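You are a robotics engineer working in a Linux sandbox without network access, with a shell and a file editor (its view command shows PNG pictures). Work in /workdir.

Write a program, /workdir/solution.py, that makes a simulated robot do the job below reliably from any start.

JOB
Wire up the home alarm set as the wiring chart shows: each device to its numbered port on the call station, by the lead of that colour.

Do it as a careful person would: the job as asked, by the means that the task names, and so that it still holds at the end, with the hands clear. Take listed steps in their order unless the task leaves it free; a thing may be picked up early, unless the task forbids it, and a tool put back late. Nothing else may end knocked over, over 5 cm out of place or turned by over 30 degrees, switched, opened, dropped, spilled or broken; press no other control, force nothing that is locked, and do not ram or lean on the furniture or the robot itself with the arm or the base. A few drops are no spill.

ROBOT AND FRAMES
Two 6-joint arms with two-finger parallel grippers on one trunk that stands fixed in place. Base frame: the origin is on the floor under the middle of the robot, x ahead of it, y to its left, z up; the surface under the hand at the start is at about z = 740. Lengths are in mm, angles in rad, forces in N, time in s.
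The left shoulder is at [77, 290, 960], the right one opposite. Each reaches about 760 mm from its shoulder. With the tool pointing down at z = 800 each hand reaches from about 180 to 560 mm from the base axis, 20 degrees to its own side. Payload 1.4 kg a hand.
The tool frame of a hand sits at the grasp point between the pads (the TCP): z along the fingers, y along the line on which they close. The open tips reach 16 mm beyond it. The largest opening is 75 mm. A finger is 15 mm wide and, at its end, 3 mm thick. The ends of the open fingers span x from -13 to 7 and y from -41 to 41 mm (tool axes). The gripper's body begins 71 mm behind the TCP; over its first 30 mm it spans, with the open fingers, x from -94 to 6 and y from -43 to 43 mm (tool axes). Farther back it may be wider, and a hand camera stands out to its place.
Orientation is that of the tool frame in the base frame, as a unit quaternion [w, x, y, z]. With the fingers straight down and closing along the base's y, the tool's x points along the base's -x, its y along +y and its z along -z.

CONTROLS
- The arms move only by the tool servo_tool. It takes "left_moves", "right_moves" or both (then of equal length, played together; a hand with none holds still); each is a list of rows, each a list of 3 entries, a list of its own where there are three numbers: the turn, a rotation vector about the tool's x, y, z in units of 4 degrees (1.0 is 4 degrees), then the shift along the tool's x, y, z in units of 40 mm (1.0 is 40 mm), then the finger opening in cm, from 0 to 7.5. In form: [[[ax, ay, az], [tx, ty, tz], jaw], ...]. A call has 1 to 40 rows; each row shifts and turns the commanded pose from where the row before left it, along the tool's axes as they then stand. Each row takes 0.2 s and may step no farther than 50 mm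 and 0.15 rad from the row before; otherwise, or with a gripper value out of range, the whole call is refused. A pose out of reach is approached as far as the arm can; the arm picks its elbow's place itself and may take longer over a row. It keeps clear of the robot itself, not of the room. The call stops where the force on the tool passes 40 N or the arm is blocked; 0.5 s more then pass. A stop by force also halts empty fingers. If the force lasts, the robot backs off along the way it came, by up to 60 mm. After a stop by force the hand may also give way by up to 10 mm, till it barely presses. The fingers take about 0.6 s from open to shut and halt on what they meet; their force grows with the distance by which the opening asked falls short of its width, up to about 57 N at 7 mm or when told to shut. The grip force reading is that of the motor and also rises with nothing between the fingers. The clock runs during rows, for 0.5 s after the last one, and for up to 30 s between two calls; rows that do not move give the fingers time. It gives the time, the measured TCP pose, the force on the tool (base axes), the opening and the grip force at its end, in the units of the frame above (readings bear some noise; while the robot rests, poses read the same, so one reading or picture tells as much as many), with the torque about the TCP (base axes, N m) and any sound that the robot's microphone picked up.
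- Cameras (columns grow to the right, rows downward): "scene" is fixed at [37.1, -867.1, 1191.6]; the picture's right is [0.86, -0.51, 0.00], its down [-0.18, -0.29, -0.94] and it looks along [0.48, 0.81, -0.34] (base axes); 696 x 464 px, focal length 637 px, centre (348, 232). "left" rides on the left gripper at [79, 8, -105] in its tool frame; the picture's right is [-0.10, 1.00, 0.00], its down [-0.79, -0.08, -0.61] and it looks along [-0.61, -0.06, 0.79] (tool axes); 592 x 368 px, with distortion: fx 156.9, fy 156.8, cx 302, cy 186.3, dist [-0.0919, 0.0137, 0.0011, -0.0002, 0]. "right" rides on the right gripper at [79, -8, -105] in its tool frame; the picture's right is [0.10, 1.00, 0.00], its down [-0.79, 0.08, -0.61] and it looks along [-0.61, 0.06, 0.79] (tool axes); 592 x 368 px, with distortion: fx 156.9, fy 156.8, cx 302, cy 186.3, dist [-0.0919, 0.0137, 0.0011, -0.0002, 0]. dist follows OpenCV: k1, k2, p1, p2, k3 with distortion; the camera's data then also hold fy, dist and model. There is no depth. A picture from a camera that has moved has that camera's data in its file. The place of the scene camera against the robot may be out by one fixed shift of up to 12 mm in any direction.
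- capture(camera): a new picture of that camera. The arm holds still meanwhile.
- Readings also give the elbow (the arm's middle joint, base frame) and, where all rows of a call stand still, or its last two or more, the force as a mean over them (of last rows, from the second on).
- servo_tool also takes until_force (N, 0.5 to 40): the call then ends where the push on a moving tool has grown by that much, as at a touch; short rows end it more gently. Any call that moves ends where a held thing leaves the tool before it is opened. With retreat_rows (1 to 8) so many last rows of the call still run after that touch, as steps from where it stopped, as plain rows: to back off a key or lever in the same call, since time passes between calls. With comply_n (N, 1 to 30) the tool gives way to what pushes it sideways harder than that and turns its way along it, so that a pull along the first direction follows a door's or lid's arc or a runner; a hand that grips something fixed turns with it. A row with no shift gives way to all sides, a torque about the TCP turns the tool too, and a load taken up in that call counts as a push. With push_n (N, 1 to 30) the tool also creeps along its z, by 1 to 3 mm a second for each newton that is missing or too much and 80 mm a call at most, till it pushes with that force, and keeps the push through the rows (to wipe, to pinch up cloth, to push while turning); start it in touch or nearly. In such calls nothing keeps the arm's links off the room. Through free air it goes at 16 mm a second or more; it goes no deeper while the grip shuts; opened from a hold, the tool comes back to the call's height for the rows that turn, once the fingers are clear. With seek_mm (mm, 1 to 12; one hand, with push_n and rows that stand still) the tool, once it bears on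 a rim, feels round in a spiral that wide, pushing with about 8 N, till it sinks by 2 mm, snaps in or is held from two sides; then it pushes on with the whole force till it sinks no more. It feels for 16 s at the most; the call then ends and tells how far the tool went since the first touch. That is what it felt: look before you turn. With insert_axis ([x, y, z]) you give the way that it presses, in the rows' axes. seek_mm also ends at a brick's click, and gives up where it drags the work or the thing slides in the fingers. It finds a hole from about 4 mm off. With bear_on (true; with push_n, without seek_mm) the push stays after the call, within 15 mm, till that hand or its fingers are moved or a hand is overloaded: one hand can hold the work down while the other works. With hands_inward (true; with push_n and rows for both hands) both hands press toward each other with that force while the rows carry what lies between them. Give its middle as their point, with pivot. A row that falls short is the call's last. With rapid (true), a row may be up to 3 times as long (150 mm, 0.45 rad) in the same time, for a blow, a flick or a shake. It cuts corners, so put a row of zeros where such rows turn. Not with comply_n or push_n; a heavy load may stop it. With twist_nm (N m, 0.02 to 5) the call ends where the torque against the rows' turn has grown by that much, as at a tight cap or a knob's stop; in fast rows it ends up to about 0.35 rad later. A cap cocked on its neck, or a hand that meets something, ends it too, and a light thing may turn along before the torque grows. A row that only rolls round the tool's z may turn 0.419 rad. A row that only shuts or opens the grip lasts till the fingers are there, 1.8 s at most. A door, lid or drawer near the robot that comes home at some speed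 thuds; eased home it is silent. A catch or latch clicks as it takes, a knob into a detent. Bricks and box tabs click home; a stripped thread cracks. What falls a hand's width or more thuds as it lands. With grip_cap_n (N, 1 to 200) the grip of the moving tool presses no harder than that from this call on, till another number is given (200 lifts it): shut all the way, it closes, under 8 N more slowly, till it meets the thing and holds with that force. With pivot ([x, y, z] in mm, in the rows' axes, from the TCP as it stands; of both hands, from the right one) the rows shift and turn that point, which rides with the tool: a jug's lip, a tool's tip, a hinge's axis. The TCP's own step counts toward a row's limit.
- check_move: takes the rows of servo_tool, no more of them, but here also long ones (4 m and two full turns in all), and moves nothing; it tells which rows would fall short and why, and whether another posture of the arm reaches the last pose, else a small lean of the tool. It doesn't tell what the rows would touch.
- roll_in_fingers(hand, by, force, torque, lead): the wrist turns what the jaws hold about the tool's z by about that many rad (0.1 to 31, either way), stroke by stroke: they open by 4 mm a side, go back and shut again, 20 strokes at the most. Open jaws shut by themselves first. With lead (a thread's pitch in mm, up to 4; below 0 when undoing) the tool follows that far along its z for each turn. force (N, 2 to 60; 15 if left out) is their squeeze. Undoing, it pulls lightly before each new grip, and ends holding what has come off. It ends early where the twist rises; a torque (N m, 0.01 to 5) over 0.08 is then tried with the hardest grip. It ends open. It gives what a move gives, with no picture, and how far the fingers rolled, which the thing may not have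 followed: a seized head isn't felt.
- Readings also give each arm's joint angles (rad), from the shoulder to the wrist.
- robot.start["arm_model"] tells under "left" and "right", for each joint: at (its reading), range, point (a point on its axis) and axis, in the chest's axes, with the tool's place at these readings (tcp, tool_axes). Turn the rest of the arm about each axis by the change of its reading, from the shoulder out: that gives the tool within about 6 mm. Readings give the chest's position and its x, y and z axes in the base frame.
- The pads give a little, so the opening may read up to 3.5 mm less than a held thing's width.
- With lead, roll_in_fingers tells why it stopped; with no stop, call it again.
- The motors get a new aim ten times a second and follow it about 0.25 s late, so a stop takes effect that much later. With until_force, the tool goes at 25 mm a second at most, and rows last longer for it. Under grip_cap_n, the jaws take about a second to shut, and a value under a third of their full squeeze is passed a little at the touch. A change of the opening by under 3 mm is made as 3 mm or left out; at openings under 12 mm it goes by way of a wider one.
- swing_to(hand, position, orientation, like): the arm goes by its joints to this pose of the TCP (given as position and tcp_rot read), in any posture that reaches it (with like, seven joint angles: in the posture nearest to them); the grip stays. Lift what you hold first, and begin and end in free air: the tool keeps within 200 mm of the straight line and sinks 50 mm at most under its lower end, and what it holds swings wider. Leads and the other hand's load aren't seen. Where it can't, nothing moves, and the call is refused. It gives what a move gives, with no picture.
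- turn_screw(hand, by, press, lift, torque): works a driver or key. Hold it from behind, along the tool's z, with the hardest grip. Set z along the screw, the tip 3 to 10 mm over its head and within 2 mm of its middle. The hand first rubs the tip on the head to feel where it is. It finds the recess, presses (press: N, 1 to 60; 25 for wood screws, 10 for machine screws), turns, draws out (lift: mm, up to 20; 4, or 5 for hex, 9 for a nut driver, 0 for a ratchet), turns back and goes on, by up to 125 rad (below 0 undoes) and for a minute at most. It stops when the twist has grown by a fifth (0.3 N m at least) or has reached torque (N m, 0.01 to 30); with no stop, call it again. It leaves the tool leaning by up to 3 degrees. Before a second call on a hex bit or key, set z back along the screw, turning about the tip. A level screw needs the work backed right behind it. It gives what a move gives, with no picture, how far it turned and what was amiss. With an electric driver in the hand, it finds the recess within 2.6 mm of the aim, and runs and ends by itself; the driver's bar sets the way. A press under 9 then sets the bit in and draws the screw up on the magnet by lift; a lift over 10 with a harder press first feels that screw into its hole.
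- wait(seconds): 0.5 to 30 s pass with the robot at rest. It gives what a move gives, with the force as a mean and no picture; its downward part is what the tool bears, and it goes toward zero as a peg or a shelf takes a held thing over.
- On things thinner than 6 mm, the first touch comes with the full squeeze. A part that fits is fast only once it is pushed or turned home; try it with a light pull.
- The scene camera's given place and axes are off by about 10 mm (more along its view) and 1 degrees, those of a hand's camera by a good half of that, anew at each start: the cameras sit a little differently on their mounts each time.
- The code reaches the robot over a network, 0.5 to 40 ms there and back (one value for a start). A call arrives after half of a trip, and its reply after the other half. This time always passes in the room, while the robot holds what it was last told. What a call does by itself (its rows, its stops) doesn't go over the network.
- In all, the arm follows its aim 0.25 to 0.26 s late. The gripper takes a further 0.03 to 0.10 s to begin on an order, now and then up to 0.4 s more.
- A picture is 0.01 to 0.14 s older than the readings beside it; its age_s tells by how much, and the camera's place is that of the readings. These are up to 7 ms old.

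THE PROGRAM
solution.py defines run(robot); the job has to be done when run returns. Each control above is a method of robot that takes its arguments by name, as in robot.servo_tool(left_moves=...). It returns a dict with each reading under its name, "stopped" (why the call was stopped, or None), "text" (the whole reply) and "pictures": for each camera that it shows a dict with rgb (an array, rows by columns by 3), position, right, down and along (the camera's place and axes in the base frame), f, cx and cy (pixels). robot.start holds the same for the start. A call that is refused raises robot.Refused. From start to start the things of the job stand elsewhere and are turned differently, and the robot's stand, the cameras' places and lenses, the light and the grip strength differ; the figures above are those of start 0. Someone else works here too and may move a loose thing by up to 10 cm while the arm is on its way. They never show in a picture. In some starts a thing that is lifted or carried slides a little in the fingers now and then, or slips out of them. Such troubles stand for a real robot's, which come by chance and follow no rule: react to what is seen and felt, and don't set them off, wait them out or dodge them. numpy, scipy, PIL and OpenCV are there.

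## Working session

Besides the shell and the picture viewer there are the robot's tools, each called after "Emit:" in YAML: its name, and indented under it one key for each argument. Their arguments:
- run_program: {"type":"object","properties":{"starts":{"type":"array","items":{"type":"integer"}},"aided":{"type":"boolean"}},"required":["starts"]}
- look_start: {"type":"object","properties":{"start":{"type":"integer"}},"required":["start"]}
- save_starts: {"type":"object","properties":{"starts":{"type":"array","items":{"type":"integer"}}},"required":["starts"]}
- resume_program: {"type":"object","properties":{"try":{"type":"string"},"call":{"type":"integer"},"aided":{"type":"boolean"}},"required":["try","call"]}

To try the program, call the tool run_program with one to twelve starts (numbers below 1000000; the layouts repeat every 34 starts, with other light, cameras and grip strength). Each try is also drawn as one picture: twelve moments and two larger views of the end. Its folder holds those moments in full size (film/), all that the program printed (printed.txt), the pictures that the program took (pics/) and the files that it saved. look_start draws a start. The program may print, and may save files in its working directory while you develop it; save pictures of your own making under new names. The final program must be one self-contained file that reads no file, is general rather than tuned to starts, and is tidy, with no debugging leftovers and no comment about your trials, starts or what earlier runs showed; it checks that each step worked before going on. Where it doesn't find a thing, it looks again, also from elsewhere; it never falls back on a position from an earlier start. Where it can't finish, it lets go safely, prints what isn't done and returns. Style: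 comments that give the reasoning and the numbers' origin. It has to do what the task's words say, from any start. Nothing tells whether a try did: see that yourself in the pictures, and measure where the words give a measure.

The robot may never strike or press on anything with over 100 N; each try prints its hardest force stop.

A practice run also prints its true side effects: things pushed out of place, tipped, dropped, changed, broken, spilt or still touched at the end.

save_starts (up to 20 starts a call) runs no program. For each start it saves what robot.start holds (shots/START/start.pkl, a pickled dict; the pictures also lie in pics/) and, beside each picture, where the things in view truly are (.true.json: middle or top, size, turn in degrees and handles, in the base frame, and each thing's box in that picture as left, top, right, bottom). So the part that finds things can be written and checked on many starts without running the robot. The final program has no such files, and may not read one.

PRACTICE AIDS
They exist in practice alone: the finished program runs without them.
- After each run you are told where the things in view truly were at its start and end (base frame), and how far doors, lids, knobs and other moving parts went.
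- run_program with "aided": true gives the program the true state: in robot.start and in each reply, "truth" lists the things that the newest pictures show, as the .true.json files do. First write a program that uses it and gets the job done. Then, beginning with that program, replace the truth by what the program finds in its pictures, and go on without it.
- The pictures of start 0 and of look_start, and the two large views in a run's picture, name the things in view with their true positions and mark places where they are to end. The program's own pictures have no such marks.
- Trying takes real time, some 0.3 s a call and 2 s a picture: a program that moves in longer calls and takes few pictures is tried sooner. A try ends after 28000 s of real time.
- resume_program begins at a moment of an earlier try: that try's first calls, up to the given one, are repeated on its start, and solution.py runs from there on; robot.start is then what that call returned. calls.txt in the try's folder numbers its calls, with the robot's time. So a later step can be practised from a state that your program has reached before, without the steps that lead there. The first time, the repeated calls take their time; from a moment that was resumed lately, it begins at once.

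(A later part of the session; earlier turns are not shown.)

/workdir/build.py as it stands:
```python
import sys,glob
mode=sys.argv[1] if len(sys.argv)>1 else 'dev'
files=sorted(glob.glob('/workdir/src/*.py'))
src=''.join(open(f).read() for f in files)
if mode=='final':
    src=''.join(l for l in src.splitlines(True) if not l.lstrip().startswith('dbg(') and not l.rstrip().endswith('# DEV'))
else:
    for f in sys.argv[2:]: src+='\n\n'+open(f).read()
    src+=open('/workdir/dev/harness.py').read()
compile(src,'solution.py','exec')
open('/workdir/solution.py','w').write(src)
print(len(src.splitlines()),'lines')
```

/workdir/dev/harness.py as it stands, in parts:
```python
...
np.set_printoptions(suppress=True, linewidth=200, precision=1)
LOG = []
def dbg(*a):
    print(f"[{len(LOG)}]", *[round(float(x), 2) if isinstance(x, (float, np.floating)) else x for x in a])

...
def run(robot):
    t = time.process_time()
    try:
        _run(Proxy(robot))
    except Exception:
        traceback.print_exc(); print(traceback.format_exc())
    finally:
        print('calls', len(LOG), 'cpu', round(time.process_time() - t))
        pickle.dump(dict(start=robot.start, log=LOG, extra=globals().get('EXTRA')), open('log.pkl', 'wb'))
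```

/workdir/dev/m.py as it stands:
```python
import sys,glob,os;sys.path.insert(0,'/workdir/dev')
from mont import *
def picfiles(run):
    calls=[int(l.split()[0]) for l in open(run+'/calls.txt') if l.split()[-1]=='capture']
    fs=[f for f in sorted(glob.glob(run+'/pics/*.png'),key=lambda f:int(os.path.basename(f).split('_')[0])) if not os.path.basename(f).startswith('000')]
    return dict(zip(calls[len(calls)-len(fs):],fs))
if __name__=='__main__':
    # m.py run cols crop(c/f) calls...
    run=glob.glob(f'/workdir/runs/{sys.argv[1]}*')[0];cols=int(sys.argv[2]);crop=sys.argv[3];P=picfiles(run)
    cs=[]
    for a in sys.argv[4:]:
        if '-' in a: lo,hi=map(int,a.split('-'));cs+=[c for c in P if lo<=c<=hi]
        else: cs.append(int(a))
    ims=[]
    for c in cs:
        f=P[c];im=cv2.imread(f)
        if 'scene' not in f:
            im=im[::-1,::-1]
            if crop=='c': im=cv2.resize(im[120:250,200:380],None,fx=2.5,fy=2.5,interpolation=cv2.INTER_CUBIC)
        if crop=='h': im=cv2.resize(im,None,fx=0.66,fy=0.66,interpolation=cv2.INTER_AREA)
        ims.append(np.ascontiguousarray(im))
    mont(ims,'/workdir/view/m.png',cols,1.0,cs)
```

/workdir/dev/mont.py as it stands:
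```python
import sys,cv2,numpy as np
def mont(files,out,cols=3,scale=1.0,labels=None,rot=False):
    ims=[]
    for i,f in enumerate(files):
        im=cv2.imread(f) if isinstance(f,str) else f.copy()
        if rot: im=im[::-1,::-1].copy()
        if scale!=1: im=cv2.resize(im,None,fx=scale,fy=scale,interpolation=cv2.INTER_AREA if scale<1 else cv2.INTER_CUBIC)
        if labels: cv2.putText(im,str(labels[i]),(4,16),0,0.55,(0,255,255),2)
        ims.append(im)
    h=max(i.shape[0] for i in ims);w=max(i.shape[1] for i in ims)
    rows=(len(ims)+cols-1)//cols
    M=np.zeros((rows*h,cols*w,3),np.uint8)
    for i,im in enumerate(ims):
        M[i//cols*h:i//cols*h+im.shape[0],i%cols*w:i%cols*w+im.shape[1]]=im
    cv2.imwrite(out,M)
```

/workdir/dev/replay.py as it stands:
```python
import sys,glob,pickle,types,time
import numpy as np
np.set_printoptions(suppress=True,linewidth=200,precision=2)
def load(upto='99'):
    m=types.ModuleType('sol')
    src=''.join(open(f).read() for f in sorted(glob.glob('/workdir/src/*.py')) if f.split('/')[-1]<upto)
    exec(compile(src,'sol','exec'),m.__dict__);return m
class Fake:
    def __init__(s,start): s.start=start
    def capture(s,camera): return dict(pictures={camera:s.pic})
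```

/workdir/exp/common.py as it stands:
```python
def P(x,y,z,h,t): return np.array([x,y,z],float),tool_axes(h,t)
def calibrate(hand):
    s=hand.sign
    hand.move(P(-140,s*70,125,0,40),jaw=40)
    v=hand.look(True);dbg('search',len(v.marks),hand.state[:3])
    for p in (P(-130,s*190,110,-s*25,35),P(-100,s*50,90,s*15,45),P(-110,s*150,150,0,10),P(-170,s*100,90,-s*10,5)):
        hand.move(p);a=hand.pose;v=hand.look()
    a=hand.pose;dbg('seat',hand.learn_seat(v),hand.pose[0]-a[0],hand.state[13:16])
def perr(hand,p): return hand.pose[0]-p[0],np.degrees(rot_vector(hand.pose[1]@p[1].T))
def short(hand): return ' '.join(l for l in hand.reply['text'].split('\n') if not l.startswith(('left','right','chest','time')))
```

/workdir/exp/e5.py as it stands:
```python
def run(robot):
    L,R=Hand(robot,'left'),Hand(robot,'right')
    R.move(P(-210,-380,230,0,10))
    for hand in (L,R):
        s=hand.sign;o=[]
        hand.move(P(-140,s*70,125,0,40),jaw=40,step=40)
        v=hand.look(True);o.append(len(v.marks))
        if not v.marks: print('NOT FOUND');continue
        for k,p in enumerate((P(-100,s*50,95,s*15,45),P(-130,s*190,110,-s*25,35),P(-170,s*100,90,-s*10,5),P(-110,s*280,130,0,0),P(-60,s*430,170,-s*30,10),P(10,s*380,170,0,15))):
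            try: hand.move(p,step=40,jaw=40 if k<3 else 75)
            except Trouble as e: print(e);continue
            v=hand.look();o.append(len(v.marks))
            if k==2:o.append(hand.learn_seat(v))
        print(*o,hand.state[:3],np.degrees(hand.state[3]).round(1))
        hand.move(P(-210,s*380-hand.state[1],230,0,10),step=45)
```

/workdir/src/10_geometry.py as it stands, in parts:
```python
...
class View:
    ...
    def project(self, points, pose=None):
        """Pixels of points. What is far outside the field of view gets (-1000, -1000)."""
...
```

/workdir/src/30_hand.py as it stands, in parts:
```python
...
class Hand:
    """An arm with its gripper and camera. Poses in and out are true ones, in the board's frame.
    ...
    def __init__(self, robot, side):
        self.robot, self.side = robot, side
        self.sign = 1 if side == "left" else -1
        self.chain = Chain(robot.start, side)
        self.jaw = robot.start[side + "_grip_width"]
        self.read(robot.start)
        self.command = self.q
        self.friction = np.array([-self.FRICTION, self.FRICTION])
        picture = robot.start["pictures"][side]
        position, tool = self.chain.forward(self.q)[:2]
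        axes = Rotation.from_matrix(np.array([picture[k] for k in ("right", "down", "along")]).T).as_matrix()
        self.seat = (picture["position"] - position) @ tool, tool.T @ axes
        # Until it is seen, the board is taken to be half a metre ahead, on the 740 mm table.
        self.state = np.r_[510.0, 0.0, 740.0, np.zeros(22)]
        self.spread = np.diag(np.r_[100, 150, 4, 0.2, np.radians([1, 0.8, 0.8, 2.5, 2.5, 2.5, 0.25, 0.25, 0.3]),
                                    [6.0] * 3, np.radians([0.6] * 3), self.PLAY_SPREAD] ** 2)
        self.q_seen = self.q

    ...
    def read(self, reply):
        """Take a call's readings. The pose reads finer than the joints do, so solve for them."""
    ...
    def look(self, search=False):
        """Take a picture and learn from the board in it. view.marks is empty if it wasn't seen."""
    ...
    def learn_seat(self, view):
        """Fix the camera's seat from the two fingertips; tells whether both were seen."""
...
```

Emit:
run_program:
  starts: [0,1,2,3,4,5,6,7,8,9,10,11]
  aided: true

```text
start 0: the program ran to its end; ended at 38 s after 31 calls; force stops 0; side effects: none; picture: runs/012_start0/film.png
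truly, at the start (base frame, mm): green lead middle [483.0, 311.0, 743.0]; green plug middle [567.0, 359.0, 746.0], turned -57.0 degrees; red lead middle [293.0, 310.0, 742.0]; red plug middle [402.0, 301.0, 746.0], turned -109.0 degrees; red plug middle [385.0, 251.0, 746.0], turned -109.0 degrees; yellow lead middle [296.0, -213.0, 742.0]; yellow plug middle [405.0, -217.0, 746.0], turned -105.0 degrees; yellow plug middle [391.0, -267.0, 746.0], turned -105.0 degrees; blue lead middle [517.0, -450.0, 743.0]; blue plug middle [618.0, -407.0, 746.0], turned -81.0 degrees; blue plug middle [626.0, -458.0, 746.0], turned -81.0 degrees
truly, at the end (base frame, mm): green lead middle [483.0, 311.0, 743.0]; green plug middle [567.0, 359.0, 746.0], turned -57.0 degrees; green plug middle [595.0, 315.0, 746.0], turned -57.0 degrees; red lead middle [293.0, 310.0, 742.0]; red plug middle [402.0, 301.0, 746.0], turned -109.0 degrees; red plug middle [385.0, 251.0, 746.0], turned -109.0 degrees; yellow lead middle [296.0, -213.0, 742.0]; yellow plug middle [405.0, -217.0, 746.0], turned -105.0 degrees; yellow plug middle [391.0, -267.0, 746.0], turned -105.0 degrees; blue lead middle [517.0, -450.0, 743.0]; blue plug middle [618.0, -407.0, 746.0], turned -81.0 degrees; blue plug middle [626.0, -458.0, 746.0], turned -81.0 degrees; medicine cup middle [370.0, -540.0, 760.0], turned -90.0 degrees; mist baffle middle [475.0, -530.0, 754.0], turned -90.0 degrees; air filter middle [395.0, -640.0, 754.0], turned -90.0 degrees; chestnut bar middle [495.0, 680.0, 748.0], turned -2.0 degrees
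18 17 9 9 True 16 0 9 [481.4  -0.1 738. ] -0.0
18 16 9 6 True 14 0 9 [487.3  -1.8 737.6] -0.5
calls 31 cpu 3

start 1: the program ran to its end; ended at 39 s after 31 calls; force stops 0; side effects: none; picture: runs/012_start1/film.png
truly, at the start (base frame, mm): green lead middle [632.0, 530.0, 743.0]; green plug middle [739.0, 549.0, 746.0], turned -94.0 degrees; green plug middle [735.0, 497.0, 746.0], turned -94.0 degrees; red lead middle [319.0, 417.0, 740.0]; red plug middle [426.0, 441.0, 746.0], turned -91.0 degrees; red plug middle [425.0, 389.0, 746.0], turned -91.0 degrees; yellow lead middle [365.0, -239.0, 743.0]; yellow plug middle [461.0, -187.0, 746.0], turned -75.0 degrees; yellow plug middle [474.0, -237.0, 746.0], turned -75.0 degrees; blue lead middle [512.0, -260.0, 743.0]; blue plug middle [620.0, -272.0, 746.0], turned -110.0 degrees; blue plug middle [602.0, -321.0, 746.0], turned -110.0 degrees
truly, at the end (base frame, mm): green lead middle [632.0, 530.0, 743.0]; green plug middle [739.0, 549.0, 746.0], turned -94.0 degrees; green plug middle [735.0, 497.0, 746.0], turned -94.0 degrees; red lead middle [319.0, 417.0, 740.0]; red plug middle [426.0, 441.0, 746.0], turned -91.0 degrees; red plug middle [425.0, 389.0, 746.0], turned -91.0 degrees; yellow lead middle [365.0, -239.0, 743.0]; yellow plug middle [461.0, -187.0, 746.0], turned -75.0 degrees; yellow plug middle [474.0, -237.0, 746.0], turned -75.0 degrees; blue lead middle [512.0, -260.0, 743.0]; blue plug middle [620.0, -272.0, 746.0], turned -110.0 degrees; blue plug middle [602.0, -321.0, 746.0], turned -110.0 degrees; medicine cup middle [420.0, -440.0, 760.0], turned -90.0 degrees; air filter middle [445.0, -540.0, 754.0], turned -90.0 degrees; mist baffle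 middle [525.0, -430.0, 754.0], turned -90.0 degrees
17 16 0 6 True 16 0 8 [529.2 101.3 736.8] -0.4
15 16 8 0 True 0 0 0 [531.1 103.7 741. ] 0.7
calls 31 cpu 3

start 2: the program ran to its end; ended at 0 s after 1 calls; force stops 0; side effects: none; picture: runs/012_start2/film.png
truly, at the start (base frame, mm): green lead middle [514.0, 317.0, 743.0]; green plug middle [618.0, 349.0, 746.0], turned -86.0 degrees; green plug middle [621.0, 297.0, 746.0], turned -86.0 degrees; red lead middle [372.0, 275.0, 743.0]; red plug middle [472.0, 318.0, 746.0], turned -80.0 degrees; red plug middle [481.0, 267.0, 746.0], turned -80.0 degrees; yellow lead middle [392.0, -420.0, 743.0]; yellow plug middle [485.0, -364.0, 746.0], turned -73.0 degrees; yellow plug middle [500.0, -414.0, 746.0], turned -73.0 degrees; blue lead middle [546.0, -480.0, 743.0]; blue plug middle [654.0, -493.0, 746.0], turned -111.0 degrees; blue plug middle [635.0, -541.0, 746.0], turned -111.0 degrees; chestnut bar middle [495.0, 630.0, 748.0], turned -2.0 degrees
truly, at the end (base frame, mm): green lead middle [514.0, 317.0, 743.0]; green plug middle [618.0, 349.0, 746.0], turned -86.0 degrees; green plug middle [621.0, 297.0, 746.0], turned -86.0 degrees; red lead middle [372.0, 275.0, 743.0]; red plug middle [472.0, 318.0, 746.0], turned -80.0 degrees; red plug middle [481.0, 267.0, 746.0], turned -80.0 degrees; yellow lead middle [392.0, -420.0, 743.0]; yellow plug middle [485.0, -364.0, 746.0], turned -73.0 degrees; yellow plug middle [500.0, -414.0, 746.0], turned -73.0 degrees; blue lead middle [546.0, -480.0, 743.0]; blue plug middle [654.0, -493.0, 746.0], turned -111.0 degrees; blue plug middle [635.0, -541.0, 746.0], turned -111.0 degrees; chestnut bar middle [495.0, 630.0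, 748.0], turned -2.0 degrees
Traceback (most recent call last):
  File "solution.py", line 651, in run
    _run(Proxy(robot))
    ~~~~^^^^^^^^^^^^^^
  File "solution.py", line 608, in run
    R.move(P(-210,-380,230,0,10))
    ~~~~~~^^^^^^^^^^^^^^^^^^^^^^^
  File "solution.py", line 426, in move
    if not self.follow(path[1:], jaw):
           ~~~~~~~~~~~^^^^^^^^^^^^^^^
  File "solution.py", line 414, in follow
    return self.send(commands + commands[-1:], jaw, **options)
           ~~~~~~~~~^^^^^^^^^^^^^^^^^^^^^^^^^^^^^^^^^^^^^^^^^^
  File "solution.py", line 396, in send
    self.read(self.robot.servo_tool(**{self.side + "_moves": rows[first:first + 40]}, **options))
              ~~~~~~~~~~~~~~~~~~~~~^^^^^^^^^^^^^^^^^^^^^^^^^^^^^^^^^^^^^^^^^^^^^^^^^^^^^^^^^^^^^
  File "solution.py", line 637, in call
    r = getattr(s.robot, name)(**kw)
Refused: 7.51 is not a number from 0 to 7.5
Traceback (most recent call last):
  File "solution.py", line 651, in run
    _run(Proxy(robot))
    ~~~~^^^^^^^^^^^^^^
  File "solution.py", line 608, in run
    R.move(P(-210,-380,230,0,10))
    ~~~~~~^^^^^^^^^^^^^^^^^^^^^^^
  File "solution.py", line 426, in move
    if not self.follow(path[1:], jaw):
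           ~~~~~~~~~~~^^^^^^^^^^^^^^^
  File "solution.py", line 414, in follow
    return self.send(commands + commands[-1:], jaw, **options)
           ~~~~~~~~~^^^^^^^^^^^^^^^^^^^^^^^^^^^^^^^^^^^^^^^^^^
  File "solution.py", line 396, in send
    self.read(self.robot.servo_tool(**{self.side + "_moves": rows[first:first + 40]}, **options))
              ~~~~~~~~~~~~~~~~~~~~~^^^^^^^^^^^^^^^^^^^^^^^^^^^^^^^^^^^^^^^^^^^^^^^^^^^^^^^^^^^^^
  File "solution.py", line 637, in call
    r = getattr(s.robot, name)(**kw)
Refused: 7.51 is not a number from 0 to 7.5

calls 1 cpu 0

start 3: the program ran to its end; ended at 0 s after 1 calls; force stops 0; side effects: none; picture: runs/012_start3/film.png
truly, at the start (base frame, mm): green lead middle [577.0, 469.0, 743.0]; green plug middle [684.0, 451.0, 746.0], turned -114.0 degrees; green plug middle [663.0, 403.0, 746.0], turned -114.0 degrees; red lead middle [319.0, 317.0, 743.0]; red plug middle [426.0, 295.0, 746.0], turned -116.0 degrees; red plug middle [404.0, 248.0, 746.0], turned -116.0 degrees; yellow lead middle [293.0, -188.0, 742.0]; yellow plug middle [402.0, -186.0, 746.0], turned -103.0 degrees; yellow plug middle [391.0, -236.0, 746.0], turned -103.0 degrees; blue lead middle [501.0, -300.0, 743.0]; blue plug middle [613.0, -311.0, 746.0], turned -126.0 degrees; blue plug middle [583.0, -353.0, 746.0], turned -126.0 degrees; medicine cup middle [370.0, -540.0, 760.0], turned -90.0 degrees; air filter middle [395.0, -640.0, 754.0], turned -90.0 degrees; mist baffle middle [475.0, -530.0, 754.0], turned -90.0 degrees
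truly, at the end (base frame, mm): green lead middle [577.0, 469.0, 743.0]; green plug middle [684.0, 451.0, 746.0], turned -114.0 degrees; green plug middle [663.0, 403.0, 746.0], turned -114.0 degrees; red lead middle [319.0, 317.0, 743.0]; red plug middle [426.0, 295.0, 746.0], turned -116.0 degrees; red plug middle [404.0, 248.0, 746.0], turned -116.0 degrees; yellow lead middle [293.0, -188.0, 742.0]; yellow plug middle [402.0, -186.0, 746.0], turned -103.0 degrees; yellow plug middle [391.0, -236.0, 746.0], turned -103.0 degrees; blue lead middle [501.0, -300.0, 743.0]; blue plug middle [613.0, -311.0, 746.0], turned -126.0 degrees; blue plug middle [583.0, -353.0, 746.0], turned -126.0 degrees; medicine cup middle [370.0, -540.0, 760.0], turned -90.0 degrees; air filter middle [395.0, -640.0, 754.0], turned -90.0 degrees; mist baffle middle [475.0, -530.0, 754.0], turned -90.0 degrees
Traceback (most recent call last):
  File "solution.py", line 651, in run
    _run(Proxy(robot))
    ~~~~^^^^^^^^^^^^^^
  File "solution.py", line 608, in run
    R.move(P(-210,-380,230,0,10))
    ~~~~~~^^^^^^^^^^^^^^^^^^^^^^^
  File "solution.py", line 426, in move
    if not self.follow(path[1:], jaw):
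           ~~~~~~~~~~~^^^^^^^^^^^^^^^
  File "solution.py", line 414, in follow
    return self.send(commands + commands[-1:], jaw, **options)
           ~~~~~~~~~^^^^^^^^^^^^^^^^^^^^^^^^^^^^^^^^^^^^^^^^^^
  File "solution.py", line 396, in send
    self.read(self.robot.servo_tool(**{self.side + "_moves": rows[first:first + 40]}, **options))
              ~~~~~~~~~~~~~~~~~~~~~^^^^^^^^^^^^^^^^^^^^^^^^^^^^^^^^^^^^^^^^^^^^^^^^^^^^^^^^^^^^^
  File "solution.py", line 637, in call
    r = getattr(s.robot, name)(**kw)
Refused: 7.51 is not a number from 0 to 7.5
Traceback (most recent call last):
  File "solution.py", line 651, in run
    _run(Proxy(robot))
    ~~~~^^^^^^^^^^^^^^
  File "solution.py", line 608, in run
    R.move(P(-210,-380,230,0,10))
    ~~~~~~^^^^^^^^^^^^^^^^^^^^^^^
  File "solution.py", line 426, in move
    if not self.follow(path[1:], jaw):
           ~~~~~~~~~~~^^^^^^^^^^^^^^^
  File "solution.py", line 414, in follow
    return self.send(commands + commands[-1:], jaw, **options)
           ~~~~~~~~~^^^^^^^^^^^^^^^^^^^^^^^^^^^^^^^^^^^^^^^^^^
  File "solution.py", line 396, in send
    self.read(self.robot.servo_tool(**{self.side + "_moves": rows[first:first + 40]}, **options))
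              ~~~~~~~~~~~~~~~~~~~~~^^^^^^^^^^^^^^^^^^^^^^^^^^^^^^^^^^^^^^^^^^^^^^^^^^^^^^^^^^^^^
  File "solution.py", line 637, in call
    r = getattr(s.robot, name)(**kw)
Refused: 7.51 is not a number from 0 to 7.5

calls 1 cpu 0

start 4: the program ran to its end; ended at 39 s after 31 calls; force stops 0; side effects: none; picture: runs/012_start4/film.png
truly, at the start (base frame, mm): green lead middle [573.0, 373.0, 745.0]; green plug middle [666.0, 407.0, 746.0], turned -70.0 degrees; green plug middle [684.0, 358.0, 746.0], turned -70.0 degrees; red lead middle [513.0, 378.0, 743.0]; red plug middle [616.0, 344.0, 746.0], turned -122.0 degrees; red plug middle [589.0, 300.0, 746.0], turned -122.0 degrees; yellow lead middle [273.0, -361.0, 741.0]; yellow plug middle [375.0, -323.0, 746.0], turned -83.0 degrees; yellow plug middle [381.0, -375.0, 746.0], turned -83.0 degrees; blue lead middle [558.0, -307.0, 743.0]; blue plug middle [669.0, -324.0, 746.0], turned -126.0 degrees; blue plug middle [639.0, -366.0, 746.0], turned -126.0 degrees; chestnut bar middle [495.0, 680.0, 748.0], turned -2.0 degrees
truly, at the end (base frame, mm): green lead middle [573.0, 373.0, 745.0]; green plug middle [666.0, 407.0, 746.0], turned -70.0 degrees; green plug middle [684.0, 358.0, 746.0], turned -70.0 degrees; red lead middle [513.0, 378.0, 743.0]; red plug middle [616.0, 344.0, 746.0], turned -122.0 degrees; red plug middle [589.0, 300.0, 746.0], turned -122.0 degrees; yellow lead middle [273.0, -361.0, 741.0]; yellow plug middle [375.0, -323.0, 746.0], turned -83.0 degrees; yellow plug middle [381.0, -375.0, 746.0], turned -83.0 degrees; blue lead middle [558.0, -307.0, 743.0]; blue plug middle [669.0, -324.0, 746.0], turned -126.0 degrees; blue plug middle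 [639.0, -366.0, 746.0], turned -126.0 degrees; medicine cup middle [370.0, -540.0, 760.0], turned -90.0 degrees; mist baffle middle [475.0, -530.0, 754.0], turned -90.0 degrees; air filter middle [395.0, -640.0, 754.0], turned -90.0 degrees; chestnut bar middle [495.0, 680.0, 748.0], turned -2.0 degrees
18 17 8 7 True 16 0 11 [461.4   4.5 740. ] 0.3
18 16 10 8 True 14 0 12 [479.5  -0.1 738.4] -0.0
calls 31 cpu 3

start 5: the program ran to its end; ended at 38 s after 31 calls; force stops 0; side effects: none; picture: runs/012_start5/film.png
truly, at the start (base frame, mm): green lead middle [520.0, 483.0, 743.0]; green plug middle [626.0, 510.0, 746.0], turned -89.0 degrees; green plug middle [626.0, 458.0, 746.0], turned -89.0 degrees; red lead middle [307.0, 366.0, 738.0]; red plug middle [415.0, 361.0, 746.0], turned -106.0 degrees; red plug middle [401.0, 311.0, 746.0], turned -106.0 degrees; yellow lead middle [383.0, -176.0, 743.0]; yellow plug middle [489.0, -201.0, 746.0], turned -117.0 degrees; yellow plug middle [465.0, -247.0, 746.0], turned -117.0 degrees; blue lead middle [667.0, -216.0, 743.0]; blue plug middle [775.0, -227.0, 746.0], turned -110.0 degrees; blue plug middle [758.0, -276.0, 746.0], turned -110.0 degrees; medicine cup middle [420.0, -440.0, 760.0], turned -90.0 degrees; air filter middle [445.0, -540.0, 754.0], turned -90.0 degrees; mist baffle middle [525.0, -430.0, 754.0], turned -90.0 degrees; nebuliser middle [495.0, -760.0, 781.0], turned -90.0 degrees
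truly, at the end (base frame, mm): green lead middle [520.0, 483.0, 743.0]; green plug middle [626.0, 510.0, 746.0], turned -89.0 degrees; green plug middle [626.0, 458.0, 746.0], turned -89.0 degrees; red lead middle [307.0, 366.0, 738.0]; red plug middle [415.0, 361.0, 746.0], turned -106.0 degrees; red plug middle [401.0, 311.0, 746.0], turned -106.0 degrees; yellow lead middle [383.0, -176.0, 743.0]; yellow plug middle [489.0, -201.0, 746.0], turned -117.0 degrees; yellow plug middle [465.0, -247.0, 746.0], turned -117.0 degrees; blue lead middle [667.0, -216.0, 743.0]; blue plug middle [775.0, -227.0, 746.0], turned -110.0 degrees; blue plug middle [758.0, -276.0, 746.0], turned -110.0 degrees; medicine cup middle [420.0, -440.0, 760.0], turned -90.0 degrees; air filter middle [445.0, -540.0, 754.0], turned -90.0 degrees; mist baffle middle [525.0, -430.0, 754.0], turned -90.0 degrees
16 17 10 10 True 16 0 13 [520.1 100.5 735.2] -0.0
16 18 7 8 True 14 0 13 [536.8  99.5 736.4] -0.2
calls 31 cpu 3

start 6: the program ran to its end; ended at 38 s after 31 calls; force stops 0; side effects: none; picture: runs/012_start6/film.png
truly, at the start (base frame, mm): green lead middle [478.0, 435.0, 743.0]; green plug middle [585.0, 455.0, 746.0], turned -94.0 degrees; green plug middle [582.0, 403.0, 746.0], turned -94.0 degrees; red lead middle [299.0, 335.0, 742.0]; red plug middle [408.0, 346.0, 746.0], turned -98.0 degrees; red plug middle [401.0, 295.0, 746.0], turned -98.0 degrees; yellow lead middle [254.0, -273.0, 738.0]; yellow plug middle [360.0, -249.0, 746.0], turned -91.0 degrees; yellow plug middle [359.0, -301.0, 746.0], turned -91.0 degrees; blue lead middle [516.0, -317.0, 743.0]; blue plug middle [624.0, -340.0, 746.0], turned -120.0 degrees; blue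 plug middle [598.0, -385.0, 746.0], turned -120.0 degrees
truly, at the end (base frame, mm): green lead middle [478.0, 435.0, 743.0]; green plug middle [585.0, 455.0, 746.0], turned -94.0 degrees; green plug middle [582.0, 403.0, 746.0], turned -94.0 degrees; red lead middle [299.0, 335.0, 742.0]; red plug middle [408.0, 346.0, 746.0], turned -98.0 degrees; red plug middle [401.0, 295.0, 746.0], turned -98.0 degrees; yellow lead middle [254.0, -273.0, 738.0]; yellow plug middle [360.0, -249.0, 746.0], turned -91.0 degrees; yellow plug middle [359.0, -301.0, 746.0], turned -91.0 degrees; blue lead middle [516.0, -317.0, 743.0]; blue plug middle [624.0, -340.0, 746.0], turned -120.0 degrees; blue plug middle [598.0, -385.0, 746.0], turned -120.0 degrees; medicine cup middle [370.0, -540.0, 760.0], turned -90.0 degrees; mist baffle middle [475.0, -530.0, 754.0], turned -90.0 degrees; air filter middle [395.0, -640.0, 754.0], turned -90.0 degrees; chestnut bar middle [495.0, 680.0, 748.0], turned -2.0 degrees
18 17 8 9 True 15 0 10 [482.8   9.4 737.5] 0.8
18 16 9 7 True 13 0 13 [484.1  -4.5 737.4] -0.6
calls 31 cpu 3

start 7: the program ran to its end; ended at 38 s after 31 calls; force stops 0; side effects: none; picture: runs/012_start7/film.png
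truly, at the start (base frame, mm): green lead middle [681.0, 454.0, 743.0]; green plug middle [789.0, 440.0, 746.0], turned -112.0 degrees; green plug middle [770.0, 391.0, 746.0], turned -112.0 degrees; red lead middle [340.0, 390.0, 742.0]; red plug middle [442.0, 429.0, 746.0], turned -83.0 degrees; red plug middle [448.0, 377.0, 746.0], turned -83.0 degrees; yellow lead middle [335.0, -145.0, 742.0]; yellow plug middle [444.0, -144.0, 746.0], turned -103.0 degrees; yellow plug middle [432.0, -195.0, 746.0], turned -103.0 degrees; blue lead middle [498.0, -333.0, 743.0]; blue plug middle [605.0, -353.0, 746.0], turned -115.0 degrees; blue plug middle [583.0, -401.0, 746.0], turned -115.0 degrees; medicine cup middle [420.0, -490.0, 760.0], turned -90.0 degrees; air filter middle [445.0, -590.0, 754.0], turned -90.0 degrees; mist baffle middle [525.0, -480.0, 754.0], turned -90.0 degrees
truly, at the end (base frame, mm): green lead middle [681.0, 454.0, 743.0]; green plug middle [789.0, 440.0, 746.0], turned -112.0 degrees; green plug middle [770.0, 391.0, 746.0], turned -112.0 degrees; red lead middle [340.0, 390.0, 742.0]; red plug middle [442.0, 429.0, 746.0], turned -83.0 degrees; red plug middle [448.0, 377.0, 746.0], turned -83.0 degrees; yellow lead middle [335.0, -145.0, 742.0]; yellow plug middle [444.0, -144.0, 746.0], turned -103.0 degrees; yellow plug middle [432.0, -195.0, 746.0], turned -103.0 degrees; blue lead middle [498.0, -333.0, 743.0]; blue plug middle [605.0, -353.0, 746.0], turned -115.0 degrees; blue plug middle [583.0, -401.0, 746.0], turned -115.0 degrees; medicine cup middle [420.0, -490.0, 760.0], turned -90.0 degrees; mist baffle middle [525.0, -480.0, 754.0], turned -90.0 degrees; air filter middle [445.0, -590.0, 754.0], turned -90.0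 degrees
13 16 8 7 True 16 0 11 [515.7  55.9 738.7] 0.4
17 17 7 6 True 14 0 13 [521.9  44.1 738.5] -0.3
calls 31 cpu 3

start 8: the program ran to its end; ended at 38 s after 31 calls; force stops 0; side effects: none; picture: runs/012_start8/film.png
truly, at the start (base frame, mm): green lead middle [599.0, 405.0, 747.0]; green plug middle [666.0, 488.0, 746.0], turned -52.0 degrees; green plug middle [698.0, 447.0, 746.0], turned -52.0 degrees; red lead middle [457.0, 420.0, 743.0]; yellow lead middle [518.0, -281.0, 743.0]; yellow plug middle [624.0, -259.0, 746.0], turned -92.0 degrees; yellow plug middle [623.0, -311.0, 746.0], turned -92.0 degrees; blue lead middle [526.0, -392.0, 743.0]; blue plug middle [631.0, -363.0, 746.0], turned -89.0 degrees; blue plug middle [632.0, -415.0, 746.0], turned -89.0 degrees; medicine cup middle [370.0, -490.0, 760.0], turned -90.0 degrees; air filter middle [395.0, -590.0, 754.0], turned -90.0 degrees; mist baffle middle [475.0, -480.0, 754.0], turned -90.0 degrees; chestnut bar middle [495.0, 730.0, 748.0], turned -2.0 degrees
truly, at the end (base frame, mm): green lead middle [599.0, 405.0, 747.0]; green plug middle [666.0, 488.0, 746.0], turned -52.0 degrees; green plug middle [698.0, 447.0, 746.0], turned -52.0 degrees; red lead middle [457.0, 420.0, 743.0]; red plug middle [566.0, 422.0, 746.0], turned -103.0 degrees; red plug middle [555.0, 371.0, 746.0], turned -103.0 degrees; yellow lead middle [518.0, -281.0, 743.0]; yellow plug middle [624.0, -259.0, 746.0], turned -92.0 degrees; yellow plug middle [623.0, -311.0, 746.0], turned -92.0 degrees; blue lead middle [526.0, -392.0, 743.0]; blue plug middle [631.0, -363.0, 746.0], turned -89.0 degrees; blue plug middle [632.0, -415.0, 746.0], turned -89.0 degrees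; medicine cup middle [370.0, -490.0, 760.0], turned -90.0 degrees; mist baffle middle [475.0, -480.0, 754.0], turned -90.0 degrees; air filter middle [395.0, -590.0, 754.0], turned -90.0 degrees
18 17 8 8 True 16 0 11 [487.2  48.2 737.5] 0.1
18 15 8 7 True 14 0 12 [465.8  46.9 739.3] -0.3
calls 31 cpu 3

start 9: the program ran to its end; ended at 38 s after 31 calls; force stops 0; side effects: none; picture: runs/012_start9/film.png
truly, at the start (base frame, mm): green lead middle [487.0, 282.0, 743.0]; green plug middle [588.0, 323.0, 746.0], turned -82.0 degrees; green plug middle [595.0, 271.0, 746.0], turned -82.0 degrees; red lead middle [320.0, 171.0, 743.0]; red plug middle [427.0, 191.0, 746.0], turned -93.0 degrees; red plug middle [424.0, 140.0, 746.0], turned -93.0 degrees; yellow lead middle [371.0, -454.0, 743.0]; yellow plug middle [471.0, -411.0, 746.0], turned -81.0 degrees; yellow plug middle [479.0, -462.0, 746.0], turned -81.0 degrees; blue lead middle [634.0, -515.0, 743.0]; blue plug middle [700.0, -429.0, 746.0], turned -52.0 degrees; blue plug middle [732.0, -470.0, 746.0], turned -52.0 degrees; medicine cup middle [370.0, -640.0, 760.0], turned -90.0 degrees; chestnut bar middle [495.0, 580.0, 748.0], turned -2.0 degrees; mist baffle middle [475.0, -630.0, 754.0], turned -90.0 degrees; air filter middle [395.0, -740.0, 754.0], turned -90.0 degrees
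truly, at the end (base frame, mm): green lead middle [487.0, 282.0, 743.0]; green plug middle [588.0, 323.0, 746.0], turned -82.0 degrees; green plug middle [595.0, 271.0, 746.0], turned -82.0 degrees; red lead middle [320.0, 171.0, 743.0]; red plug middle [427.0, 191.0, 746.0], turned -93.0 degrees; red plug middle [424.0, 140.0, 746.0], turned -93.0 degrees; yellow lead middle [371.0, -454.0, 743.0]; yellow plug middle [471.0, -411.0, 746.0], turned -81.0 degrees; yellow plug middle [479.0, -462.0, 746.0], turned -81.0 degrees; blue lead middle [634.0, -515.0, 743.0]; blue plug middle [700.0, -429.0, 746.0], turned -52.0 degrees; blue plug middle [732.0, -470.0, 746.0], turned -52.0 degrees; medicine cup middle [370.0, -640.0, 760.0], turned -90.0 degrees; chestnut bar middle [495.0, 580.0, 748.0], turned -2.0 degrees; mist baffle middle [475.0, -630.0, 754.0], turned -90.0 degrees; air filter middle [395.0, -740.0, 754.0], turned -90.0 degrees
18 16 7 8 True 16 0 11 [493.2 -91.6 736.7] 0.6
18 17 8 7 True 14 0 12 [481.1 -96.  738.9] 0.3
calls 31 cpu 3

start 10: the program ran to its end; ended at 38 s after 31 calls; force stops 0; side effects: none; picture: runs/012_start10/film.png
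truly, at the start (base frame, mm): green lead middle [493.0, 485.0, 743.0]; green plug middle [598.0, 455.0, 746.0], turned -120.0 degrees; green plug middle [572.0, 410.0, 746.0], turned -120.0 degrees; red lead middle [369.0, 388.0, 743.0]; red plug middle [477.0, 403.0, 746.0], turned -96.0 degrees; red plug middle [472.0, 351.0, 746.0], turned -96.0 degrees; yellow lead middle [468.0, -312.0, 743.0]; yellow plug middle [558.0, -251.0, 746.0], turned -69.0 degrees; yellow plug middle [577.0, -300.0, 746.0], turned -69.0 degrees; blue lead middle [602.0, -297.0, 743.0]; blue plug middle [674.0, -217.0, 746.0], turned -90.0 degrees; blue plug middle [674.0, -269.0, 746.0], turned -90.0 degrees; medicine cup middle [370.0, -490.0, 760.0], turned -90.0 degrees; air filter middle [395.0, -590.0, 754.0], turned -90.0 degrees; mist baffle middle [475.0, -480.0, 754.0], turned -90.0 degrees
truly, at the end (base frame, mm): green lead middle [493.0, 485.0, 743.0]; green plug middle [598.0, 455.0, 746.0], turned -120.0 degrees; green plug middle [572.0, 410.0, 746.0], turned -120.0 degrees; red lead middle [369.0, 388.0, 743.0]; red plug middle [477.0, 403.0, 746.0], turned -96.0 degrees; red plug middle [472.0, 351.0, 746.0], turned -96.0 degrees; yellow lead middle [468.0, -312.0, 743.0]; yellow plug middle [558.0, -251.0, 746.0], turned -69.0 degrees; yellow plug middle [577.0, -300.0, 746.0], turned -69.0 degrees; blue lead middle [602.0, -297.0, 743.0]; blue plug middle [674.0, -217.0, 746.0], turned -90.0 degrees; blue plug middle [674.0, -269.0, 746.0], turned -90.0 degrees; medicine cup middle [370.0, -490.0, 760.0], turned -90.0 degrees; mist baffle middle [475.0, -480.0, 754.0], turned -90.0 degrees; air filter middle [395.0, -590.0, 754.0], turned -90.0 degrees
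18 16 8 8 True 16 0 13 [479.2  57.7 736.6] 0.3
18 16 8 6 True 14 0 13 [451.7  52.6 741.7] 0.0
calls 31 cpu 3

start 11: the program ran to its end; ended at 39 s after 31 calls; force stops 0; side effects: none; picture: runs/012_start11/film.png
truly, at the start (base frame, mm): green lead middle [378.0, 456.0, 743.0]; green plug middle [487.0, 461.0, 746.0], turned -101.0 degrees; green plug middle [477.0, 410.0, 746.0], turned -101.0 degrees; red lead middle [364.0, 342.0, 743.0]; red plug middle [471.0, 367.0, 746.0], turned -91.0 degrees; red plug middle [470.0, 315.0, 746.0], turned -91.0 degrees; yellow lead middle [307.0, -307.0, 743.0]; yellow plug middle [413.0, -285.0, 746.0], turned -93.0 degrees; yellow plug middle [412.0, -340.0, 746.0], turned -93.0 degrees; blue lead middle [437.0, -349.0, 743.0]; blue plug middle [535.0, -302.0, 746.0], turned -79.0 degrees; blue plug middle [545.0, -353.0, 746.0], turned -78.0 degrees; wiring chart middle [711.0, -44.0, 873.0], turned -92.0 degrees
truly, at the end (base frame, mm): green lead middle [378.0, 456.0, 743.0]; green plug middle [487.0, 461.0, 746.0], turned -101.0 degrees; green plug middle [477.0, 410.0, 746.0], turned -101.0 degrees; red lead middle [364.0, 342.0, 743.0]; red plug middle [471.0, 367.0, 746.0], turned -91.0 degrees; red plug middle [470.0, 315.0, 746.0], turned -91.0 degrees; yellow lead middle [307.0, -307.0, 743.0]; yellow plug middle [413.0, -285.0, 746.0], turned -93.0 degrees; yellow plug middle [412.0, -340.0, 746.0], turned -93.0 degrees; blue lead middle [437.0, -349.0, 743.0]; blue plug middle [535.0, -302.0, 746.0], turned -79.0 degrees; blue plug middle [545.0, -353.0, 746.0], turned -78.0 degrees; medicine cup middle [370.0, -540.0, 760.0], turned -90.0 degrees; mist baffle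 middle [475.0, -530.0, 754.0], turned -90.0 degrees; air filter middle [395.0, -640.0, 754.0], turned -90.0 degrees; chestnut bar middle [495.0, 680.0, 748.0], turned -2.0 degrees
18 17 8 9 True 14 0 14 [458.7  -2.8 738.6] -0.3
18 16 9 6 True 14 0 12 [469.5  -5.9 739.3] -0.5
calls 31 cpu 3
```

```bash
cd /workdir; sed -i 's/        self.jaw = robot.start\[side + "_grip_width"\]/        self.jaw = 75.0/' src/30_hand.py
python - <<'E'
s=open('dev/harness.py').read()
s=s.replace('''    print(f"[{len(LOG)}]", *[round(float(x), 2) if isinstance(x, (float, np.floating)) else x for x in a])''','''    print(f"[{len(LOG)}]", *[round(float(x), 2) if isinstance(x, (float, np.floating)) else x for x in a], file=DBG, flush=True)''')
s=s.replace("LOG = []","LOG = []\nDBG = open('dbg.txt', 'w')")
s=s.replace("traceback.print_exc(); print(traceback.format_exc())","dbg(traceback.format_exc()); print('CRASH', traceback.format_exc().splitlines()[-1])")
s=s.replace("        print('calls', len(LOG), 'cpu', round(time.process_time() - t))\n","        dbg('cpu', round(time.process_time() - t))\n")
open('dev/harness.py','w').write(s)
E
python build.py dev exp/common.py exp/e5.py;  python dev/m.py 012_start1/ 3 f 17-31
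```

```text
657 linesTraceback (most recent call last):
  File "/workdir/dev/m.py", line 9, in <module>
    run=glob.glob(f'/workdir/runs/{sys.argv[1]}*')[0];cols=int(sys.argv[2]);crop=sys.argv[3];P=picfiles(run)
                                                                                               ~~~~~~~~^^^^^
  File "/workdir/dev/m.py", line 4, in picfiles
    calls=[int(l.split()[0]) for l in open(run+'/calls.txt') if l.split()[-1]=='capture']
                                      ~~~~^^^^^^^^^^^^^^^^^^
FileNotFoundError: [Errno 2] No such file or directory: '/workdir/runs/012_start1/film/calls.txt'
```

View /workdir/view/m.png

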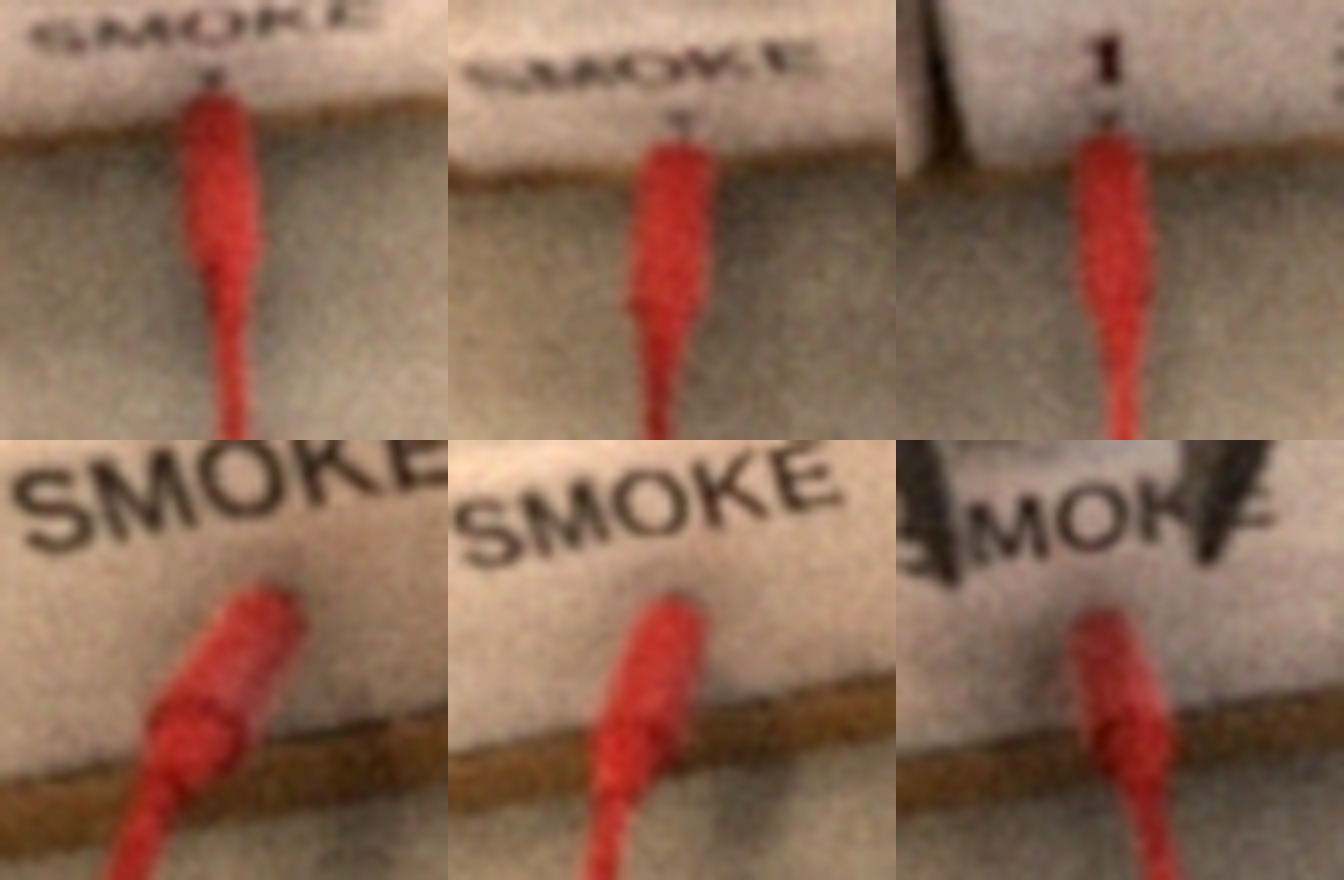

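```bash
cd /workdir; sed -i "s|run=glob.glob(f'/workdir/runs/{sys.argv\[1\]}\*')\[0\]|run='/workdir/runs/%03d_start%s'%(int(sys.argv[1].split(':')[0]),sys.argv[1].split(':')[1])|" dev/m.py; python dev/m.py 12:1 3 h 17-31
```

```text
(no output)
```

View /workdir/view/m.png

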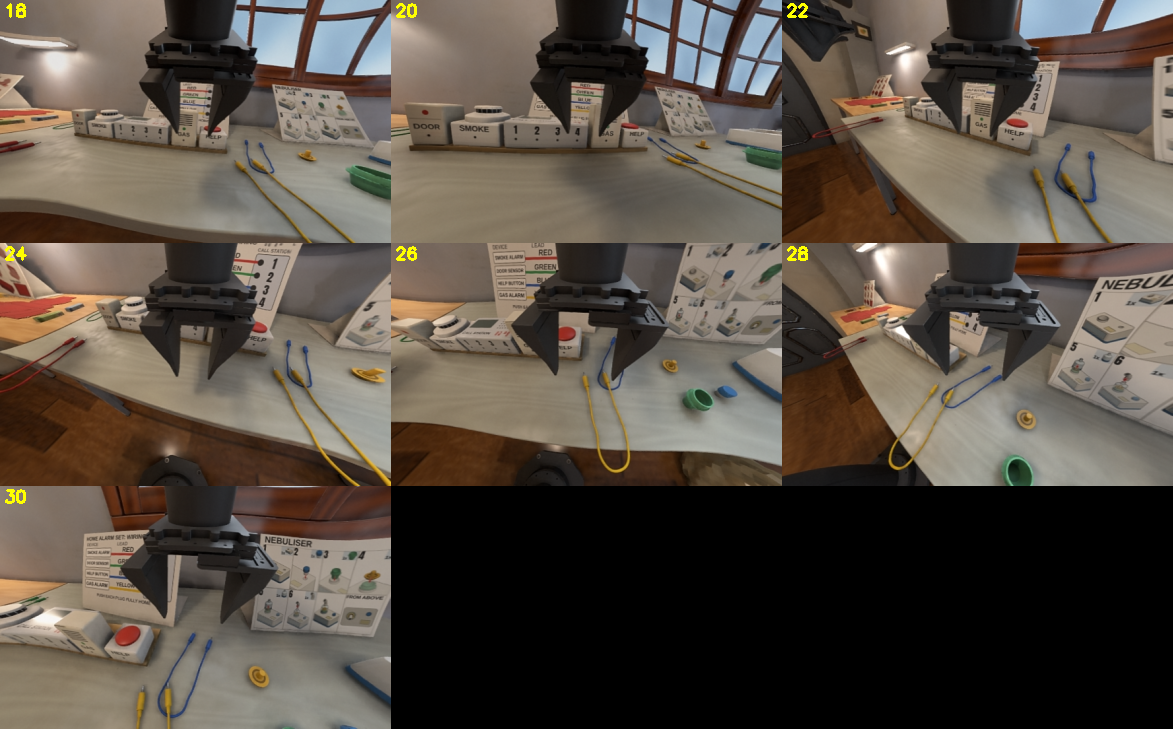

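```bash
cd /workdir; cat >> dev/replay.py <<'E'
import cv2
def loadrun(n,s):
    sys.path.insert(0,'/workdir/dev')
    from m import picfiles
    run='/workdir/runs/%03d_start%d'%(n,s);D=pickle.load(open(run+'/log.pkl','rb'));P=picfiles(run)
    num=0;last=D['start']
    for e in D['log']:
        num+=1;e['num']=num
        if e['name']=='capture': e['file']=P.get(num);e['last']=last;e['cam']=e['kw']['camera']
        elif 'r' in e and 'left_position' in e['r']: last=e['r']
    return D
def pic(e):
    p=dict(e['r']['pictures'][e['cam']]);p['rgb']=cv2.imread(e['file'])[...,::-1].copy();return p
def looks(S,D,side,seat=2):
    rb=Fake(D['start']);H=S.Hand(rb,side);found=False;k=0
    for e in D['log']:
        if e['name']=='capture' and e['cam']==side:
            H.read(e['last']);rb.pic=pic(e);H.before=H.pose;v=H.look(not found);found|=bool(v.marks);v.e=e
            if k==seat+1: H.seat_ok=H.learn_seat(v)
            k+=1
            yield H,v
E
python - <<'E'
import sys;sys.path.insert(0,'dev')
from replay import *
S=load()
D=loadrun(12,1)
mm=S.match_marks
def spy(view,r):
    m=mm(view,r);print('   r',r,len(m),[(tuple(p[1:].round()),(px-view.project(p)).round(1)) for p,px in m][:3],len(mm(view,25)),[(tuple(p[1:].round()),(px-view.project(p)).round(1)) for p,px in mm(view,25)][:2]);return m
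S.match_marks=spy
for H,v in looks(S,D,'right'):
    print(v.e['num'],len(v.marks),H.state[:3],np.degrees(H.state[3:10]),H.state[13:16])
E
```

```text
   r 12 14 [((np.float64(238.0), np.float64(52.0)), array([0.2, 0.1])), ((np.float64(151.0), np.float64(52.0)), array([-0.2,  0.1])), ((np.float64(67.0), np.float64(54.0)), array([-0.1,  0.2]))] 14 [((np.float64(238.0), np.float64(52.0)), array([0.2, 0.1])), ((np.float64(151.0), np.float64(52.0)), array([-0.2,  0.1]))]
   r 6 15 [((np.float64(238.0), np.float64(52.0)), array([-0.,  0.])), ((np.float64(151.0), np.float64(52.0)), array([-0.1,  0. ])), ((np.float64(67.0), np.float64(54.0)), array([0. , 0.1]))] 15 [((np.float64(238.0), np.float64(52.0)), array([-0.,  0.])), ((np.float64(151.0), np.float64(52.0)), array([-0.1,  0. ]))]
18 15 [532.43  96.77 740.04] [-0.48 -0.02 -0.12 -0.11 -1.23  1.1   0.03] [ 0.12 -0.15  0.01]
   r 12 16 [((np.float64(238.0), np.float64(52.0)), array([8.4, 2. ])), ((np.float64(151.0), np.float64(52.0)), array([5.1, 1.7])), ((np.float64(67.0), np.float64(54.0)), array([3.6, 1.6]))] 16 [((np.float64(238.0), np.float64(52.0)), array([8.4, 2. ])), ((np.float64(151.0), np.float64(52.0)), array([5.1, 1.7]))]
   r 6 16 [((np.float64(238.0), np.float64(52.0)), array([-0.2,  0.1])), ((np.float64(151.0), np.float64(52.0)), array([-0. ,  0.1])), ((np.float64(67.0), np.float64(54.0)), array([-0.1,  0.3]))] 16 [((np.float64(238.0), np.float64(52.0)), array([-0.2,  0.1])), ((np.float64(151.0), np.float64(52.0)), array([-0. ,  0.1]))]
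20 16 [529.35 104.98 740.31] [ 1.11 -0.05 -0.1  -0.07 -1.8   0.51 -1.27] [0.42 1.34 1.14]
   r 12 8 [((np.float64(67.0), np.float64(54.0)), array([-1.6, -0.3])), ((np.float64(22.0), np.float64(55.0)), array([-1.9, -0.4])), ((np.float64(-137.0), np.float64(52.0)), array([-2.4, -0. ]))] 8 [((np.float64(67.0), np.float64(54.0)), array([-1.6, -0.3])), ((np.float64(22.0), np.float64(55.0)), array([-1.9, -0.4]))]
   r 6 8 [((np.float64(67.0), np.float64(54.0)), array([0.1, 0.1])), ((np.float64(22.0), np.float64(55.0)), array([-0.1, -0. ])), ((np.float64(-137.0), np.float64(52.0)), array([-0., -0.]))] 8 [((np.float64(67.0), np.float64(54.0)), array([0.1, 0.1])), ((np.float64(22.0), np.float64(55.0)), array([-0.1, -0. ]))]
22 8 [532.61 103.98 740.04] [ 0.81 -0.07 -0.13  0.14 -1.64  0.4  -0.85] [-2.75  2.8   3.01]
   r 12 2 [((np.float64(-66.0), np.float64(34.0)), array([ 3.2, -2.8])), ((np.float64(-225.0), np.float64(34.0)), array([ 3.5, -3.3]))] 5 [((np.float64(238.0), np.float64(52.0)), array([ 4.5, -1.4])), ((np.float64(151.0), np.float64(52.0)), array([ 4. , -1.7]))]
24 0 [531.05 103.66 741.05] [ 0.75 -0.04  0.    0.23 -1.75  0.36 -0.41] [-3.33  1.75  0.48]
   r 12 1 [((np.float64(66.0), np.float64(34.0)), array([3.8, 3.3]))] 10 [((np.float64(67.0), np.float64(54.0)), array([ 2.3, -5.1])), ((np.float64(22.0), np.float64(55.0)), array([ 1.7, -5.2]))]
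26 0 [531.05 103.66 741.05] [ 0.75 -0.04  0.    0.23 -1.75  0.36 -0.41] [-3.33  1.75  0.48]
   r 12 0 [] 1 [((np.float64(-137.0), np.float64(52.0)), array([-0.4, -5.1]))]
28 0 [531.05 103.66 741.05] [ 0.75 -0.04  0.    0.23 -1.75  0.36 -0.41] [-3.33  1.75  0.48]
   r 12 1 [((np.float64(-138.0), np.float64(34.0)), array([ 2.1, -0.4]))] 8 [((np.float64(-65.0), np.float64(54.0)), array([-4.5, -7.6])), ((np.float64(-137.0), np.float64(52.0)), array([-4.7, -7.1]))]
30 0 [531.05 103.66 741.05] [ 0.75 -0.04  0.    0.23 -1.75  0.36 -0.41] [-3.33  1.75  0.48]
```

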